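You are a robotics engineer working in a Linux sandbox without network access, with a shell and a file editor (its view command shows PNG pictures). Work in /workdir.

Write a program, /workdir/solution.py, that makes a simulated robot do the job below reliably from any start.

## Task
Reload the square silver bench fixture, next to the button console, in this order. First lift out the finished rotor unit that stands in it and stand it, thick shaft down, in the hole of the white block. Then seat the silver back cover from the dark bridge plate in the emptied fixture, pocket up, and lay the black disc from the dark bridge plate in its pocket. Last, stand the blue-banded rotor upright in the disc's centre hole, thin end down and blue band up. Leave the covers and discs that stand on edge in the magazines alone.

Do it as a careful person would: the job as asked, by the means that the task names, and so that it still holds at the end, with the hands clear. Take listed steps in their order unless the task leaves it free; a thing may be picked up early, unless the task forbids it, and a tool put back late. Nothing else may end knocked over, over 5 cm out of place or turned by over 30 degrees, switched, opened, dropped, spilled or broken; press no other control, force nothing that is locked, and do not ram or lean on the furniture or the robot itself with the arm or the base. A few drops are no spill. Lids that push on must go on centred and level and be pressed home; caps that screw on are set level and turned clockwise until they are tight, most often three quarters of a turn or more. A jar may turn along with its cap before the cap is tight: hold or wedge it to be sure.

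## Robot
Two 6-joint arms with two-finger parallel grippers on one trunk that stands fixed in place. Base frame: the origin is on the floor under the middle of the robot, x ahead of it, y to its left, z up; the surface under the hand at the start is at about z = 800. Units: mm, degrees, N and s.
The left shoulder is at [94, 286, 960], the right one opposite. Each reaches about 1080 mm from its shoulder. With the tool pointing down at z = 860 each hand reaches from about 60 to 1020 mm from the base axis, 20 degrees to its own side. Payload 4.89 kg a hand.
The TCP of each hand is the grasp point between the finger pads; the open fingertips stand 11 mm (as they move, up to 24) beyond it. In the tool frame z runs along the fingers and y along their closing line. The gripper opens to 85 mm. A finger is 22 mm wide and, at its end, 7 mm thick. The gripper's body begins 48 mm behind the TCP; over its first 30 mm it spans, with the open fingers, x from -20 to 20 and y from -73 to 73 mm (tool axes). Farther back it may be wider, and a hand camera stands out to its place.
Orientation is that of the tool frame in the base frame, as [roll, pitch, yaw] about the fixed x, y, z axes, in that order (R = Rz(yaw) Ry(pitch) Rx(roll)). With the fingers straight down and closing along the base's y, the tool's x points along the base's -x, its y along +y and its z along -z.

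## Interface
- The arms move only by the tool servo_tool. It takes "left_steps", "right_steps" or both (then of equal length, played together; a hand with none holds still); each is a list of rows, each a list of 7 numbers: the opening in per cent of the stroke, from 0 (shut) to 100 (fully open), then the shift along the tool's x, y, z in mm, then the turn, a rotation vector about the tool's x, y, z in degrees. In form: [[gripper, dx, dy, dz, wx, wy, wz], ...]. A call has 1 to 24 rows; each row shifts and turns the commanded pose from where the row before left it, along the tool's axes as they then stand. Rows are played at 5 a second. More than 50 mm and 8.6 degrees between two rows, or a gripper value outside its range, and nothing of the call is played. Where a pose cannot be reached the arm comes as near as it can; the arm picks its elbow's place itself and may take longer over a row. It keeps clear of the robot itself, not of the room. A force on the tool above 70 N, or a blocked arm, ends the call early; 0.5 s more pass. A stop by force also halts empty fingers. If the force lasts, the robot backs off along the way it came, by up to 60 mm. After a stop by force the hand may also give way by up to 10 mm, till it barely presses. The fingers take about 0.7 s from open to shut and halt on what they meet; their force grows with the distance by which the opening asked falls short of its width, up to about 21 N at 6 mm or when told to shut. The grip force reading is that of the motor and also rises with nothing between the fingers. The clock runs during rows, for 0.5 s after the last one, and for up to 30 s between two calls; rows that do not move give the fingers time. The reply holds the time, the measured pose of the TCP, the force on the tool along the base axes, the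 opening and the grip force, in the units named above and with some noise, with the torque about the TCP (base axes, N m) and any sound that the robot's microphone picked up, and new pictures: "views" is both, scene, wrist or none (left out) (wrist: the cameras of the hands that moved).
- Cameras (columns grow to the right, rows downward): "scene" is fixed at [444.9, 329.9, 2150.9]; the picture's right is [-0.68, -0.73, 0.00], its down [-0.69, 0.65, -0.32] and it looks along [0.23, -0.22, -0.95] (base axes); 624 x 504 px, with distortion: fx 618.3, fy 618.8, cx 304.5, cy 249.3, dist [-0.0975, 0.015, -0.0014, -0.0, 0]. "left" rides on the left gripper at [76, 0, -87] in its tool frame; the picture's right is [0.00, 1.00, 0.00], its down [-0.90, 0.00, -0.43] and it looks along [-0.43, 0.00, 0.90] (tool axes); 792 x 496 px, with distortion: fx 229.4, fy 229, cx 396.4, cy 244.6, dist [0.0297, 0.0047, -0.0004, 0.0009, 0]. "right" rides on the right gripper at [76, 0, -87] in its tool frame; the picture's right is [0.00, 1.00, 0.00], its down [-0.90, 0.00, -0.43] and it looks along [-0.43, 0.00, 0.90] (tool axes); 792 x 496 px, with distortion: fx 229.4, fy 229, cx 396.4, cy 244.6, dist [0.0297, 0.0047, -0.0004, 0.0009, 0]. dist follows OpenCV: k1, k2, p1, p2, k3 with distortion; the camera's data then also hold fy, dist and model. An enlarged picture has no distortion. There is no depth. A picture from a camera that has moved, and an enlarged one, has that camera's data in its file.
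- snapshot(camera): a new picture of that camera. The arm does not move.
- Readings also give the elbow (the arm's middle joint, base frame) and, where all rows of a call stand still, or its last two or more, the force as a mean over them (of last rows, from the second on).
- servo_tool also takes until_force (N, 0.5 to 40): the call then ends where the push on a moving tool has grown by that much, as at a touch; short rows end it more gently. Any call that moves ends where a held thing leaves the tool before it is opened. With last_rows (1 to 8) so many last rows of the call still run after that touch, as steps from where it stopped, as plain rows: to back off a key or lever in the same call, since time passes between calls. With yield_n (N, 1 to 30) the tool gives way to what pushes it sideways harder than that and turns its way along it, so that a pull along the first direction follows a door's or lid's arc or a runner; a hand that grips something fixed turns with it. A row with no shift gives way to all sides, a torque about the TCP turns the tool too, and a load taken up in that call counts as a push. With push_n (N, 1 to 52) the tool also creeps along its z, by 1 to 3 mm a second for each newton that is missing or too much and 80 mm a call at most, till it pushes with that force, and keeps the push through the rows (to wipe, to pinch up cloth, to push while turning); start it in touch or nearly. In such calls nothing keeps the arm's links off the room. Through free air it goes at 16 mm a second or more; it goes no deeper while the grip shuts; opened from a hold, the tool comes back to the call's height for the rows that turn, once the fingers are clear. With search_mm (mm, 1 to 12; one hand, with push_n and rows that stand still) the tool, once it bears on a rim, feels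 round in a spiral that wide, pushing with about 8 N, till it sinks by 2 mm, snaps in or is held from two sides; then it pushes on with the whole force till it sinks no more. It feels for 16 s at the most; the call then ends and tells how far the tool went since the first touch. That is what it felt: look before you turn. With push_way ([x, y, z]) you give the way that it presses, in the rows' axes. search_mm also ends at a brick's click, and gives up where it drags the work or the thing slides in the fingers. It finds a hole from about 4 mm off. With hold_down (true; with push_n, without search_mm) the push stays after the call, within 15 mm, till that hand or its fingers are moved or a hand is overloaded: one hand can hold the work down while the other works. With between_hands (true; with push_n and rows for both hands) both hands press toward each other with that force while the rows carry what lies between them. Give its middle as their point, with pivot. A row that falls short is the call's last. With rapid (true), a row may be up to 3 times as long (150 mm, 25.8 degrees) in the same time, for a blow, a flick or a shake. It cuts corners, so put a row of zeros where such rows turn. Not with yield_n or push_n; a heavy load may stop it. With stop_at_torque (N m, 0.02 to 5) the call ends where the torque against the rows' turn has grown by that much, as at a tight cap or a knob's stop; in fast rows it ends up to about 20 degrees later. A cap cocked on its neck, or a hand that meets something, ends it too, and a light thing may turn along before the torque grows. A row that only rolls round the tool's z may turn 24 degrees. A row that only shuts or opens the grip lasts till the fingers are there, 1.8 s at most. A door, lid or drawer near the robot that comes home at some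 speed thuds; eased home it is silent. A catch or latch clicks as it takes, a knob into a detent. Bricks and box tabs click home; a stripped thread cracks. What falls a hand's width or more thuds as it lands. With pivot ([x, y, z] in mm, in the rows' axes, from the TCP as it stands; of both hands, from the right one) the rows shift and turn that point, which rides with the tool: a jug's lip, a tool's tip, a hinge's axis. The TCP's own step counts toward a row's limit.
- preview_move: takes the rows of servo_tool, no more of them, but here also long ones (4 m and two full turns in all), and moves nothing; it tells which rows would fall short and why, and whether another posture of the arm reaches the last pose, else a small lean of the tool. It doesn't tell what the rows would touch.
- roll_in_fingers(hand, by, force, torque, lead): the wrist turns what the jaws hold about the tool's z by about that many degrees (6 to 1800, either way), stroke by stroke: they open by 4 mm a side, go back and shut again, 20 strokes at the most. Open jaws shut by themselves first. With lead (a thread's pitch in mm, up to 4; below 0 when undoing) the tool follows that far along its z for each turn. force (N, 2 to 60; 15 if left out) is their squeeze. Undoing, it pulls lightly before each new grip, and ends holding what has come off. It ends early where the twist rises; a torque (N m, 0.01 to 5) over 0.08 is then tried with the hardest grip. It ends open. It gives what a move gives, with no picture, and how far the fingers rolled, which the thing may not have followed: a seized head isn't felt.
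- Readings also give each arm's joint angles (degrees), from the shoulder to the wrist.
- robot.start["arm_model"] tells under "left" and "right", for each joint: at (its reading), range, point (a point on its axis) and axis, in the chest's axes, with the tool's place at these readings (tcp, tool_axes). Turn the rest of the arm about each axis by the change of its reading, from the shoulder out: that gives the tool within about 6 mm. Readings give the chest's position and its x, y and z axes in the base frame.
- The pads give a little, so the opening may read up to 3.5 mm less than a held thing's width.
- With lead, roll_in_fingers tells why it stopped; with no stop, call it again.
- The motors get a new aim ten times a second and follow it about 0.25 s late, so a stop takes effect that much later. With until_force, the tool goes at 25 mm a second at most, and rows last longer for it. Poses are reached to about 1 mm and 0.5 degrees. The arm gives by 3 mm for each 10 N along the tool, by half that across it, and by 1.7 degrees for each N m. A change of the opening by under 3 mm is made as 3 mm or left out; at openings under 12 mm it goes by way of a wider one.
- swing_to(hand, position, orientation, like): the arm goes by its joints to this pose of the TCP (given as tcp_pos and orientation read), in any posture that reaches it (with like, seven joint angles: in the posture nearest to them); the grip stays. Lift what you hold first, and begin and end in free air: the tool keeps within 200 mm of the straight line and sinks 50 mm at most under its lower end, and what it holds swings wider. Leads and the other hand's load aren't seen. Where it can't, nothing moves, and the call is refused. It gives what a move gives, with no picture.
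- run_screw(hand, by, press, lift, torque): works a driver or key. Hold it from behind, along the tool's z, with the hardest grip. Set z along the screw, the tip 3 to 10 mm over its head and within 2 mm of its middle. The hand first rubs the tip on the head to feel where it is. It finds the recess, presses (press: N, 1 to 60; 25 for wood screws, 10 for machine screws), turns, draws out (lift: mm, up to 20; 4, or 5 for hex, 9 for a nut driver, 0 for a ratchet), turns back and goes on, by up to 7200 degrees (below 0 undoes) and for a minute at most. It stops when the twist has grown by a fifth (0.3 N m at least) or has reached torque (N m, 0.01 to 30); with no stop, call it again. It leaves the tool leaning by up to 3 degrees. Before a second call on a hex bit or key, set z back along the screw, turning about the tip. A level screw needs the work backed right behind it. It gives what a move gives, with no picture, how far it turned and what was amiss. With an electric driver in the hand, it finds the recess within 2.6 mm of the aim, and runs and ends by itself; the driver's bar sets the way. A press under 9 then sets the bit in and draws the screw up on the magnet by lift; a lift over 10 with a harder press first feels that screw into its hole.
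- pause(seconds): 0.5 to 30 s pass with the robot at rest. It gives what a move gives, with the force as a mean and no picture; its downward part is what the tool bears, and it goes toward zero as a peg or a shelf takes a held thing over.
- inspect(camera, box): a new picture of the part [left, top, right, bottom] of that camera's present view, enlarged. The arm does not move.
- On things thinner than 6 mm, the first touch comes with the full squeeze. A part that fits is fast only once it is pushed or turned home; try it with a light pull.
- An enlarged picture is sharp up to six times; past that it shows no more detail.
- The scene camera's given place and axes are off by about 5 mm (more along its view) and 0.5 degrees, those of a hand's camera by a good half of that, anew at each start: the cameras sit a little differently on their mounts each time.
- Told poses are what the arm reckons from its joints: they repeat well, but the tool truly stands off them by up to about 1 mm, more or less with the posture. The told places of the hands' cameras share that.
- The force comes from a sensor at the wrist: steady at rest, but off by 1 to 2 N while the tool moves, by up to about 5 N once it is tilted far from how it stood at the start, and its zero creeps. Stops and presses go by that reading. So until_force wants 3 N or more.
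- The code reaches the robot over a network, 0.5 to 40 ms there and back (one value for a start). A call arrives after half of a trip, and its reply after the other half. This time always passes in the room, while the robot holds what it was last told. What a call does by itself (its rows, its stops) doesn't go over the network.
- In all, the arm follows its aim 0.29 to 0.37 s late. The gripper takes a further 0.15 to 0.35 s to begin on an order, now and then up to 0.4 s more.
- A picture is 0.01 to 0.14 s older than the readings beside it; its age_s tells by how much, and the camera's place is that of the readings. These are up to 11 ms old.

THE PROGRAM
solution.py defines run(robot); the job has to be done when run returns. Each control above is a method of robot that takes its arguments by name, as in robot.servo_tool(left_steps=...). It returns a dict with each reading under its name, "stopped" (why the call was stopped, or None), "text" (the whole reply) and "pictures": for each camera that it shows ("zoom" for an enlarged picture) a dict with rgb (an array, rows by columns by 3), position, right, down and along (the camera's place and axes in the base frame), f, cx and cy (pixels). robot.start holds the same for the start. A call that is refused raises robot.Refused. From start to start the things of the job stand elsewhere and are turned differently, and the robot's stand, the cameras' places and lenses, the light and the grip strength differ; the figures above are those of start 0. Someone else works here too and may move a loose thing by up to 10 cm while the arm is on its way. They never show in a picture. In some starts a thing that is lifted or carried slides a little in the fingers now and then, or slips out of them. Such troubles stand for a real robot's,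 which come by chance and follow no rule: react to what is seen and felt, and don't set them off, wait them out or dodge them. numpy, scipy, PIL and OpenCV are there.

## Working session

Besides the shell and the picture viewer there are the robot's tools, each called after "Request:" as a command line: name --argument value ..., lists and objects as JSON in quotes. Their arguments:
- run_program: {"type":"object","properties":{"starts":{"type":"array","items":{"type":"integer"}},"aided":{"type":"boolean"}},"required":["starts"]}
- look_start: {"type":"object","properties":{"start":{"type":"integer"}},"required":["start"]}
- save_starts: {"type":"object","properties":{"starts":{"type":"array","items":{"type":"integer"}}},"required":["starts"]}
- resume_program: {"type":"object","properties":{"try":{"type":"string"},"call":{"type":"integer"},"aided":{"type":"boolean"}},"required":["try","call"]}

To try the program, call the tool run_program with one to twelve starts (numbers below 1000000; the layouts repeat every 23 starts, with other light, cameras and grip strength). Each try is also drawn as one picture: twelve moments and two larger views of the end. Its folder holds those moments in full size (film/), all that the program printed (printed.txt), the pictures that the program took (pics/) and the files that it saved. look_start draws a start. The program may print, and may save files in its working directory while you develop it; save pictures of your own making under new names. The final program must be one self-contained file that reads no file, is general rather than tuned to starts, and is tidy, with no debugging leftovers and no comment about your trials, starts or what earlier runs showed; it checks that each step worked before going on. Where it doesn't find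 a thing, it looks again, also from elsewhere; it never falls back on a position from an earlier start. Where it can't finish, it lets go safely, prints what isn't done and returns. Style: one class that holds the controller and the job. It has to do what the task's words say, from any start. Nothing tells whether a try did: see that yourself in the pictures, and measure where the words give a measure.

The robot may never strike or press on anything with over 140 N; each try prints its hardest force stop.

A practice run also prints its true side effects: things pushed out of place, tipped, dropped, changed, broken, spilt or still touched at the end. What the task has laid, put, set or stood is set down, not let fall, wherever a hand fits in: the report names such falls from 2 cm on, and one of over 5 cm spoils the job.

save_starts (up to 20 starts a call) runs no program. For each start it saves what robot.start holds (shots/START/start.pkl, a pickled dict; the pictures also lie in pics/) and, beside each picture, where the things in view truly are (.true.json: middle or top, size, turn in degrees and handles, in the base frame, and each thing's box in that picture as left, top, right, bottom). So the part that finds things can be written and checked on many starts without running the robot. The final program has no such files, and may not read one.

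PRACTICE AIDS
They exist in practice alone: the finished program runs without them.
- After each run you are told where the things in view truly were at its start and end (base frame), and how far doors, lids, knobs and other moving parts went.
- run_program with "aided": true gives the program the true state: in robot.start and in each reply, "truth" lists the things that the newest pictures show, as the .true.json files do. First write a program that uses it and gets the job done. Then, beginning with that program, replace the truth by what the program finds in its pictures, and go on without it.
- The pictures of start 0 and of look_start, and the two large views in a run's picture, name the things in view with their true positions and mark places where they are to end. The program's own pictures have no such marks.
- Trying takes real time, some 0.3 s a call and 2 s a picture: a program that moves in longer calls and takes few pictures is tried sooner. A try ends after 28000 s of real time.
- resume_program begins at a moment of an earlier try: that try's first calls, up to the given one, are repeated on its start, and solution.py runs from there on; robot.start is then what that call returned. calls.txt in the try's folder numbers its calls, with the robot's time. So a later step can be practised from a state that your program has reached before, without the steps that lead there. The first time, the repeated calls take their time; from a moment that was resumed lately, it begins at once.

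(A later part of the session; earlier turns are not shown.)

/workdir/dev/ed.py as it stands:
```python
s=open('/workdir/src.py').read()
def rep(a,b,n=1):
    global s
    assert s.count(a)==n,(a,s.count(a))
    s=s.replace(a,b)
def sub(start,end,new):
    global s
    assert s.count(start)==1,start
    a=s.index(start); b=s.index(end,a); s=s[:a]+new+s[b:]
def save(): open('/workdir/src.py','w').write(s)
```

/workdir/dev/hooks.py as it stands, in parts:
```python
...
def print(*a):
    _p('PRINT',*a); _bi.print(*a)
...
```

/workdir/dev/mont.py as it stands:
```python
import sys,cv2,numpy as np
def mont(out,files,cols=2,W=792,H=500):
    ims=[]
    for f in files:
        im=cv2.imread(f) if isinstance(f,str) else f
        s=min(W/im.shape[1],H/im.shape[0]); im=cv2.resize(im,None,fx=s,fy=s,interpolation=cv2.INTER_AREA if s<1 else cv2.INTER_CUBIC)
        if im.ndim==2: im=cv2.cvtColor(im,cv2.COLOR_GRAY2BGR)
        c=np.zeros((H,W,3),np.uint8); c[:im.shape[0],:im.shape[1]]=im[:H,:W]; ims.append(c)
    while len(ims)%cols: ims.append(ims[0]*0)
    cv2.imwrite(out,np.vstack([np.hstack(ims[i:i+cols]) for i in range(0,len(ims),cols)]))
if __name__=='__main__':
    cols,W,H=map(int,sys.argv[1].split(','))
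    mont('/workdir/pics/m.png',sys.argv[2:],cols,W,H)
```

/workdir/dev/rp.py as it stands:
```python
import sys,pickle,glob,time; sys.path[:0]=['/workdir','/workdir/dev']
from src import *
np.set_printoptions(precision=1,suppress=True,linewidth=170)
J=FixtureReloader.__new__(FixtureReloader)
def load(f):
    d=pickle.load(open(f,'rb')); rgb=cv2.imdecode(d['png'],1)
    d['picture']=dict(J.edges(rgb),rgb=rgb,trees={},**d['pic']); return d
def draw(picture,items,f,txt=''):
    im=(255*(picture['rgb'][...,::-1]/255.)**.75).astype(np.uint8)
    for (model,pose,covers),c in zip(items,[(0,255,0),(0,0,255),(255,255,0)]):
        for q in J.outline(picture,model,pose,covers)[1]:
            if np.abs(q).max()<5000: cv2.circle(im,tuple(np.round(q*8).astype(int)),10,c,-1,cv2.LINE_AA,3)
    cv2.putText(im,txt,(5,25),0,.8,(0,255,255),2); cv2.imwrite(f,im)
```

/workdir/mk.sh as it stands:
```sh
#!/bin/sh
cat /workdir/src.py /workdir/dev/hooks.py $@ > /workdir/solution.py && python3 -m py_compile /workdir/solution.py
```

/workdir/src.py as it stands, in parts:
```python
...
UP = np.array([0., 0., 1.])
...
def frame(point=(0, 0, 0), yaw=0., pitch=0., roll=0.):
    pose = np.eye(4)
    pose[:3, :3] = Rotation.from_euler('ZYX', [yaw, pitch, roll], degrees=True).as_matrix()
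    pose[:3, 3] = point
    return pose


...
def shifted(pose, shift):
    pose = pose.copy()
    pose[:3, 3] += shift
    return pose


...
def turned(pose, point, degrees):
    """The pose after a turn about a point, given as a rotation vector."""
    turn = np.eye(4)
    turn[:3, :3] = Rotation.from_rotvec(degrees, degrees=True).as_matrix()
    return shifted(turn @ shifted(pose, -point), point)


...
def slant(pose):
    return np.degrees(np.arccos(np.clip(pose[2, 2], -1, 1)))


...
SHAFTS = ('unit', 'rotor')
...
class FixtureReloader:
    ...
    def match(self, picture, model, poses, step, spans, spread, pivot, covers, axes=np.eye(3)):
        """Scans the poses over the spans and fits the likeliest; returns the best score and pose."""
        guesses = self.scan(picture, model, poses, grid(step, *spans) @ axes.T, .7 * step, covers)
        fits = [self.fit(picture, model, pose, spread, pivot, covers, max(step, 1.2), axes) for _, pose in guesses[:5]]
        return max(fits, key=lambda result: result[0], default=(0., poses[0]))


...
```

```bash
cd /workdir; grep -v search runs/028_start37/log.txt | sed -n 3,40p | cut -c1-140; echo; grep -v search runs/028_start40/log.txt | grep -B8 -A5 "\[029\]" | cut -c1-140;  grep -v search runs/028_start45/log.txt | grep -B3 -A10 "\[031\]" | cut -c1-140; python3 dev/mont.py 2,640,420 runs/028_start37/m023.jpg runs/028_start40/m029.jpg runs/028_start39/m011.jpg runs/028_start45/m031.jpg
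```

```text
  [003] t10 s:wide unit 0.51 at [556.4 115.7 802.9] err [ 6.3 -9.3 -1.1] tilt 0.0/0 (0.3s)
  [004] t10 s:wide unit 0.51 at [556.4 115.7 802.9] err [ 6.3 -9.3 -1.1] tilt 0.0/0 (0.3s)
  [005] t10 s:wide unit 0.37 at [546.3 -26.7 803. ] err [  -3.7 -151.7   -1. ] tilt 0.0/0 (0.3s)
  [006] t10 s:wide unit 0.37 at [546.3 -26.7 803. ] err [  -3.7 -151.7   -1. ] tilt 0.0/0 (0.3s)
  [007] t10 s:wide unit 0.25 at [ 535.2 -327.8  803. ] err [ -14.9 -452.8   -1. ] tilt 0.1/0 (0.3s)
  [008] t18 l:wide fixture 0.50 at [550.8 124.8 799.6] err [ 0.8 -0.1 -0.4] tilt 0.2/None (0.4s)
  [009] t22 s:wide block 0.59 at [ 920.4 -294.8  804.1]  (0.2s)
  [010] t22 s:wide block 0.59 at [ 920.2 -295.4  804.1]  (0.2s)
  [011] t22 s:wide block 0.33 at [551.3 -29.9 803.5]  (0.2s)
  [012] t22 s:wide block 0.33 at [551.3 -29.9 803.5]  (0.2s)
  [013] t22 s:wide block 0.20 at [ 549.3 -380.7  803.5]  (0.2s)
  [014] t22 s:wide rotor 0.47 at [868.2 -65.6 825.6] err [-1.8  4.6 -2.2] tilt 91.3/90 (0.3s)
  [015] t22 s:wide cover 0.64 at [1028.3  124.3  802.8] err [-2.7  2.2 -3.2] tilt 0.1/0 (0.3s)
  [016] t22 s:wide disc 0.59 at [928.1 323.1 802.2] err [-2.9 -0.9 -3.5] tilt 0.1/0 (0.1s)
  [017] t22 s:wide disc 0.17 at [ 563.9 -241.1  873. ] err [-367.1 -565.1   67.3] tilt 0.0/0 (0.1s)
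  [018] t22 s:wide disc 0.14 at [ 566.1 -246.   848. ] err [-364.9 -570.    42.3] tilt 0.0/0 (0.1s)
  [019] t22 s:wide disc 0.05 at [ 886.  -242.1  828.8] err [ -45.  -566.1   23.1] tilt 0.0/0 (0.2s)
  [020] t22 s:wide disc 0.14 at [521.9   2.4 848. ] err [-409.1 -321.6   42.3] tilt 0.0/0 (0.2s)
  [021] t39 r:wide block 0.80 at [ 920.  -302.8  805.8]  (0.4s)
  [022] t48 l:wide unit 0.47 at [549.4 124.9 804.4] err [-1.5  0.4  0.4] tilt 0.7/0 (0.6s)
  [023] t48 l:wide unit 0.40 at [552.2 125.1 813. ] err [-12.3   5.5   7.5] tilt 11.1/0 (1.4s)
MOVE unit t48
PICK unit right [21.5 65.  -0.1] grip at [-3.7 -1.7 84.9]
  [024] t59 r:exact unit 0.49 at [550.2 125.  803.4] err [-0.   0.2 -0.6] tilt 0.2/0 (0.3s)
  [025] t70 r:held spindle 0.47 at [550.5 124.5 803.3] err [ 0.3 -0.6 -0.7] tilt 0.2/0 (0.2s)
  [026] t70 r:held spindle 0.47 at [551.  124.5 803.3] err [ 0.5 -0.5 -0.7] tilt 0.4/0 (0.5s)
  [027] t82 r:held spindle 0.49 at [ 919.6 -303.4  908.9] err [-0.2 -1.1 -1.1] tilt 0.2/0 (0.2s)
  [028] t82 r:held spindle 0.50 at [ 919.5 -303.7  908.9] err [-0.3 -1.1 -1.1] tilt 0.4/0 (0.4s)
  [029] t82 r:wide block 0.91 at [ 920.5 -304.3  805.3]  (0.3s)
  [030] t87 r:held spindle 0.48 at [ 921.4 -304.9  880.3] err [ 0.4 -0.8 -0.7] tilt 0.1/0 (0.2s)
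  [031] t87 r:held spindle 0.48 at [ 921.9 -304.6  880.4] err [ 0.5 -0.6 -0.6] tilt 0.3/0 (0.4s)
  [032] t87 r:exact block 0.80 at [ 920.6 -303.8  805.1]  (0.2s)
  stop t97 touch [916.9, -306.3, 896.6] [2.7, 0.6, -4.5] 39.0
  [033] t97 r:held spindle 0.31 at [ 920.2 -303.6  811.4] err [-0.1 -0.9 -0.6] tilt 0.3/0 (0.2s)
  [034] t97 r:held spindle 0.32 at [ 923.1 -301.4  812.3] err [-0.  -1.   0.2] tilt 2.9/0 (0.3s)
RELEASE unit off seat [-0.5  0.2  0.3] slant 0.3 tool [36.8 65.4  0.2] F [2.7, 0.6, -4.5]
  seated? unit True [-0.2 -0.5  0.2] 0.0
  [035] t106 r:wide unit 0.46 at [ 922.8 -303.8  810.7] err [ 2.6 -0.2 -1.3] tilt 0.4/0 (0.6s)

  [022] t83 r:held spindle 0.45 at [1061.3 -308.6  909.5] err [-1.   0.8  0.5] tilt 0.3/0 (0.2s)
  [023] t83 r:held spindle 0.45 at [1061.3 -308.5  909.5] err [-1.   0.7  0.5] tilt 0.3/0 (0.4s)
  [024] t83 r:wide block 0.91 at [1061.2 -308.1  806.3] err [0.2 0.9 0.3] tilt 0.3/None (0.4s)
  [025] t88 r:held spindle 0.39 at [1060.8 -308.   881. ] err [-0.3  0.1 -0. ] tilt 0.2/0 (0.2s)
  [026] t88 r:held spindle 0.41 at [1061.7 -307.6  881.2] err [0.1 0.3 0.2] tilt 0.5/0 (0.4s)
  [027] t88 r:exact block 0.89 at [1061.1 -307.8  806.4] err [0.1 1.2 0.4] tilt 0.3/None (0.2s)
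  stop t99 touch [1058.1, -309.1, 897.3] [2.5, 0.1, -6.9] 39.6
  [028] t99 r:held spindle 0.32 at [1061.5 -307.3  812.1] err [-0.6  0.5  0.1] tilt 0.1/0 (0.2s)
  [029] t99 r:held spindle 0.33 at [1078.6 -298.4  821.4] err [13.1  7.5  9.3] tilt 2.9/0 (0.4s)
RELEASE unit off seat [ 0.4  0.5 -0.3] slant 0.1 tool [27.9 65.2  0.1] F [2.5, 0.1, -6.9]
  seated? unit True [ 0.1 -0.3 -0.1] 0.0
  [030] t109 r:wide unit 0.52 at [1062.3 -307.3  813. ] err [-0.4  0.5  1. ] tilt 0.6/0 (0.6s)
  [031] t109 r:wide block 0.82 at [1061.7 -308.5  807.1] err [0.7 0.5 1.1] tilt 0.4/None (0.3s)
  [032] t109 r:wide block 0.80 at [1061.7 -308.5  807. ] err [0.7 0.5 1. ] tilt 0.4/None (0.3s)
  [030] t145 l:held cover 0.66 at [1040.7  386.5  806.1] err [-0.3  0.4  0.1] tilt 0.3/0 (0.5s)
RELEASE cover off seat [491.  161.3  10.7] slant 0.4 tool [-34.5  39.5  -0.1] F [-0.2, -0.3, -0.5]
PRINT cover: it slipped out of the fingers; trying again
  [031] t160 s:wide block 0.46 at [ 867.8 -218.6  804.1] err [-2.2  0.4 -1.9] tilt 0.0/None (0.2s)
  [032] t160 s:wide block 0.47 at [ 867.8 -218.8  803. ] err [-2.2  0.2 -3. ] tilt 0.1/None (0.2s)
  [033] t160 s:wide block 0.61 at [ 870.5 -220.1  803. ] err [ 0.5 -1.1 -3. ] tilt 0.1/None (0.3s)
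  [034] t160 s:wide block 0.24 at [565.3 208.8 802.9] err [-304.7  427.8   -3.1] tilt 0.0/None (0.3s)
  [035] t160 s:wide block 0.24 at [565.3 208.8 802.9] err [-304.7  427.8   -3.1] tilt 0.0/None (0.3s)
  [036] t160 s:wide block 0.31 at [ 865.6 -223.1  803. ] err [-4.4 -4.1 -3. ] tilt 0.0/None (0.3s)
  [037] t160 s:wide rotor 0.47 at [870.3  30.2 821.7] err [ 0.3 -0.  -2.3] tilt 88.6/90 (0.3s)
  [038] t160 s:wide disc 0.73 at [913.9 388.3 806.7] err [-0.1 -0.7  1. ] tilt 0.0/0 (0.2s)
  [039] t160 s:wide cover 0.64 at [1040.6  387.3  803. ] err [ 0.6  1.3 -3. ] tilt 0.1/0 (0.3s)
  [040] t170 l:wide cover 0.67 at [1039.2  385.8  806.5] err [-0.6 -0.2  0.5] tilt 0.8/0 (0.5s)
  [041] t170 l:wide disc 0.87 at [913.2 388.5 806.7] err [-0.8 -0.5  1. ] tilt 0.7/0 (0.2s)
```

View /workdir/pics/m.png

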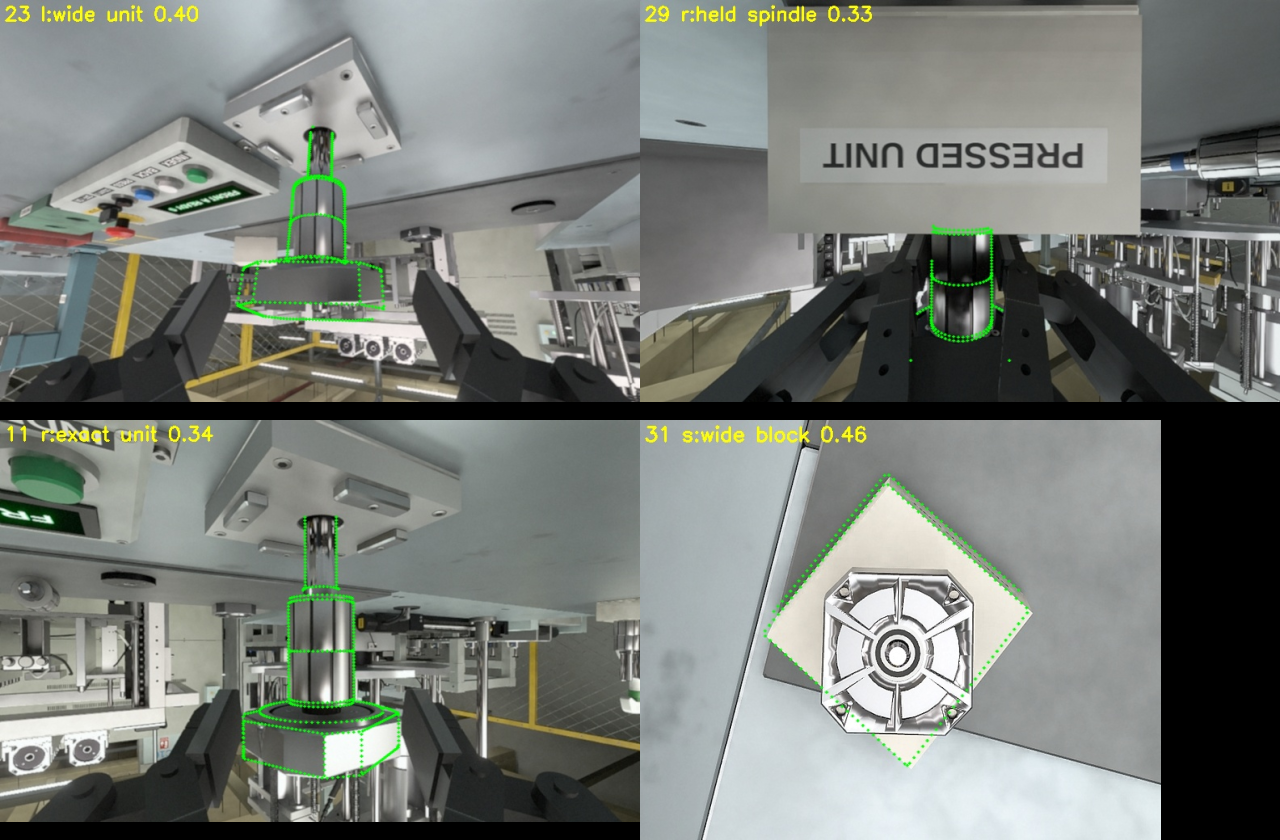

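```bash
cd /workdir/dev; cat > ex.py <<'E'
from rp import *
import re
for d in sorted(glob.glob('/workdir/runs/02[1-9]_*')):
    try: L=open(d+'/log.txt').read().splitlines()
    except: continue
    for l in L:
        m=re.match(r'\s+\[(\d+)\] t\d+ ([lr]):exact (unit) ([\d.]+) at .* err \[(.*)\] tilt ([\d.]+)/(\w+)',l)
        if not m: continue
        D=load(d+'/m%s.pkl'%m[1]); model,poses,step,spans,spread,pivot,covers,axes=D['args']
        t=time.time(); s2,p2=J.match(D['picture'],model,[poses[0]@frame(yaw=s) for s in range(-45,45,5)],step,spans,spread,pivot,covers,axes)
        s3,p3=J.match(D['picture'],model,[shifted(poses[0],[25,20,0])@frame(yaw=s) for s in range(-45,45,5)],step,spans,spread,pivot,covers,axes)
        print(d[-11:],m[1],m[4],'err',m[5],'-> %.2f'%s2,p2[:3,3]-D['result'][1][:3,3],'false %.2f'%s3,'%.1fs'%(time.time()-t))
E
python3 ex.py
```

```text
021_start23 011 0.51 err  0.4 -0.5 -0.  -> 0.51 [0. 0. 0.] false 0.19 1.1s
021_start24 015 0.42 err -0.6 -0.5  0.8 -> 0.42 [0. 0. 0.] false 0.17 1.1s
021_start24 023 0.31 err -0.7 -0.1  0.4 -> 0.43 [-0.7 -0.2  0. ] false 0.18 1.1s
021_start24 030 0.41 err -0.8 -0.2  0.6 -> 0.40 [-0.1 -0.1  0.1] false 0.13 1.2s
021_start24 187 0.07 err -188.2 -405.    -7.  -> 0.06 [-3.   3.5  1.8] false 0.11 1.0s
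021_start24 195 0.07 err -190.9 -404.1   -6.9 -> 0.07 [0. 0. 0.] false 0.12 1.0s
021_start24 203 0.07 err -189.2 -405.7   -6.8 -> 0.09 [ 1.3 -0.6  0. ] false 0.13 1.0s
021_start24 211 0.07 err -187.1 -400.7   -7.  -> 0.07 [0. 0. 0.] false 0.11 1.0s
021_start24 219 0.07 err -188.8 -402.5   -6.7 -> 0.07 [0. 0. 0.] false 0.10 1.1s
021_start24 227 0.08 err -174.2 -403.1  -19.6 -> 0.10 [ 8.1 -1.8  0.1] false 0.08 1.0s
021_start24 274 0.07 err -195.1 -388.8   -2.6 -> 0.07 [1.6 8.  1.2] false 0.10 1.0s
021_start26 011 0.40 err  0.3  0.1 -0.4 -> 0.51 [-0.3 -0.1  0. ] false 0.17 1.1s
021_start29 011 0.52 err -0.  -0.1 -0.5 -> 0.52 [0. 0. 0.] false 0.19 1.0s
025_start26 008 0.55 err -0.3 -0.2 -0.3 -> 0.55 [0.1 0.1 0.1] false 0.12 1.1s
025_start26 013 0.60 err  0.   0.6 -0.8 -> 0.60 [0. 0. 0.] false 0.25 1.0s
025_start26 018 0.54 err -0.1 -0.5 -0.5 -> 0.55 [-0. -0.  0.] false 0.19 1.0s
025_start26 029 0.70 err -0.6 -0.4  0.3 -> 0.70 [0. 0. 0.] false 0.12 1.0s
025_start26 034 0.60 err  0.8  0.4 -0.5 -> 0.60 [0. 0. 0.] false 0.24 1.1s
025_start26 046 0.68 err  0.1 -0.4  0.2 -> 0.68 [0. 0. 0.] false 0.16 1.0s
025_start26 054 0.62 err  0.5 -0.2 -0.5 -> 0.62 [0. 0. 0.] false 0.13 1.1s
025_start26 059 0.43 err -0.7  0.2 -0.6 -> 0.57 [ 0.3 -0.6  0.1] false 0.22 1.1s
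027_start30 011 0.47 err  0.5 -0.6 -0.7 -> 0.47 [0. 0. 0.] false 0.24 1.1s
027_start31 011 0.31 err  0.5 -0.1 -1.  -> 0.35 [-0.9 -0.4  0.1] false 0.19 1.1s
027_start32 011 0.53 err  0.2 -0.1 -0.6 -> 0.53 [ 0. -0. -0.] false 0.21 1.1s
027_start33 011 0.33 err -0.1 -0.  -0.8 -> 0.41 [-0.5 -0.1  0.1] false 0.17 1.1s
027_start34 011 0.50 err -0.3  0.1 -0.2 -> 0.50 [0. 0. 0.] false 0.21 1.1s
027_start35 011 0.51 err  0.1 -0.  -0.3 -> 0.51 [ 0.  -0.  -0.1] false 0.26 1.0s
028_start36 011 0.52 err  0.1 -0.2 -0.7 -> 0.52 [0. 0. 0.] false 0.20 1.0s
028_start37 024 0.49 err -0.   0.2 -0.6 -> 0.49 [0. 0. 0.] false 0.24 1.0s
028_start38 015 0.51 err  0.6 -0.5 -0.  -> 0.54 [-0.2  0.   0. ] false 0.14 1.0s
028_start38 029 0.57 err -0.2 -0.1 -1.2 -> 0.57 [0. 0. 0.] false 0.10 1.1s
028_start38 037 0.57 err  0.6 -0.6 -0.8 -> 0.57 [0. 0. 0.] false 0.08 1.0s
028_start38 044 0.53 err  0.4 -1.1  0.2 -> 0.53 [-0. -0. -0.] false 0.18 1.0s
028_start38 058 0.59 err  0.  -1.1 -0.2 -> 0.59 [0. 0. 0.] false 0.08 1.1s
028_start39 011 0.34 err -0.3 -0.5 -0.2 -> 0.44 [-0.  0. -0.] false 0.18 1.1s
028_start40 019 0.43 err -0.8 -0.1  0.1 -> 0.43 [0. 0. 0.] false 0.17 1.1s
028_start41 011 0.36 err  0.2 -0.4 -1.  -> 0.46 [-0.4 -0.   0.1] false 0.13 1.1s
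028_start42 019 0.48 err -0.3 -0.5 -1.  -> 0.48 [0. 0. 0.] false 0.14 1.2s
028_start43 019 0.41 err -0.1  0.1  0.2 -> 0.46 [-0.2 -0.1  0.1] false 0.15 1.0s
028_start44 011 0.45 err -0.1  0.8  0.2 -> 0.45 [-0.1 -0.   0. ] false 0.16 1.1s
028_start45 011 0.39 err  0.3  0.1 -0.1 -> 0.48 [-0.5 -0.1  0. ] false 0.21 1.0s
```

```bash
cd /workdir/dev; python3 - <<'E'
import ed
ed.rep("""        if exact:
            return self.match(picture, name, [guess], 1, [(-5, 5), (-5, 5), (-1, 1)], (3, 3, 1, .1, .1, 2),
                              middle, covers)
        yaws = range(-8, 9, 4) if name in SHAFTS and slant(guess) > 45 else [0]
        spins = [0] if name in ('disc', 'rotor') else range(-45, 45, 5)
        poses = [turned(guess, middle, yaw * UP) @ frame(yaw=spin) for spin in spins for yaw in yaws]
""","""        yaws = range(-8, 9, 4) if name in SHAFTS and slant(guess) > 45 and not exact else [0]
        spins = [0] if name in ('disc', 'rotor') or exact and name != 'unit' else range(-45, 45, 5)
        poses = [turned(guess, middle, yaw * UP) @ frame(yaw=spin) for spin in spins for yaw in yaws]
        if exact:
            return self.match(picture, name, poses, 1, [(-5, 5), (-5, 5), (-1, 1)], (3, 3, 1, .1, .1, 2),
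                              middle, covers)
""")
ed.rep("(.75 if exact and name == 'unit' else 1)","(.85 if exact and name == 'unit' else 1)")
ed.save()
E
cd ..; cat dev/exp5.py; grep -n "inspect" runs/028_start38/calls.txt | tail -3
```

```text
class Exp(Dev):
    def get_ready(s):
        s.at['fixture']=frame((550,125,800)); s.at['block']=frame((889,-185,806),-36); s.at['unit']=frame((889,-185,812))
        s.at['cover']=frame((550,125,820)); s.at['disc']=frame((550,125,833))
        for h in SIDE: s.park(h); s.calibrate(h)
        s.at['rotor']=frame((950,-108,896),0,90)@frame((0,0,-80))
        s.mount['scene']=shifted(s.mount['scene'],(-6,1,10))
        rgb=cv2.imread('/workdir/runs/011_start0/pics/000_scene.png')[...,::-1]
        s.backdrop=np.log(cv2.GaussianBlur(rgb.astype(np.float32),(0,0),1)+30)
        s.survey('block'); s.survey('rotor',True); s.bring('rotor'); raise LookupError('end of test')
def run(robot):
    try: Exp(_Spy(robot)).run()
    except Exception:
        _p(_tb.format_exc()); raise
222:222 329.4 s inspect
230:230 338.7 s inspect
235:235 348.1 s inspect
```

```bash
cd /workdir; cp src.py dev/src_v9.py; ./mk.sh
```

```text
(no output)
```

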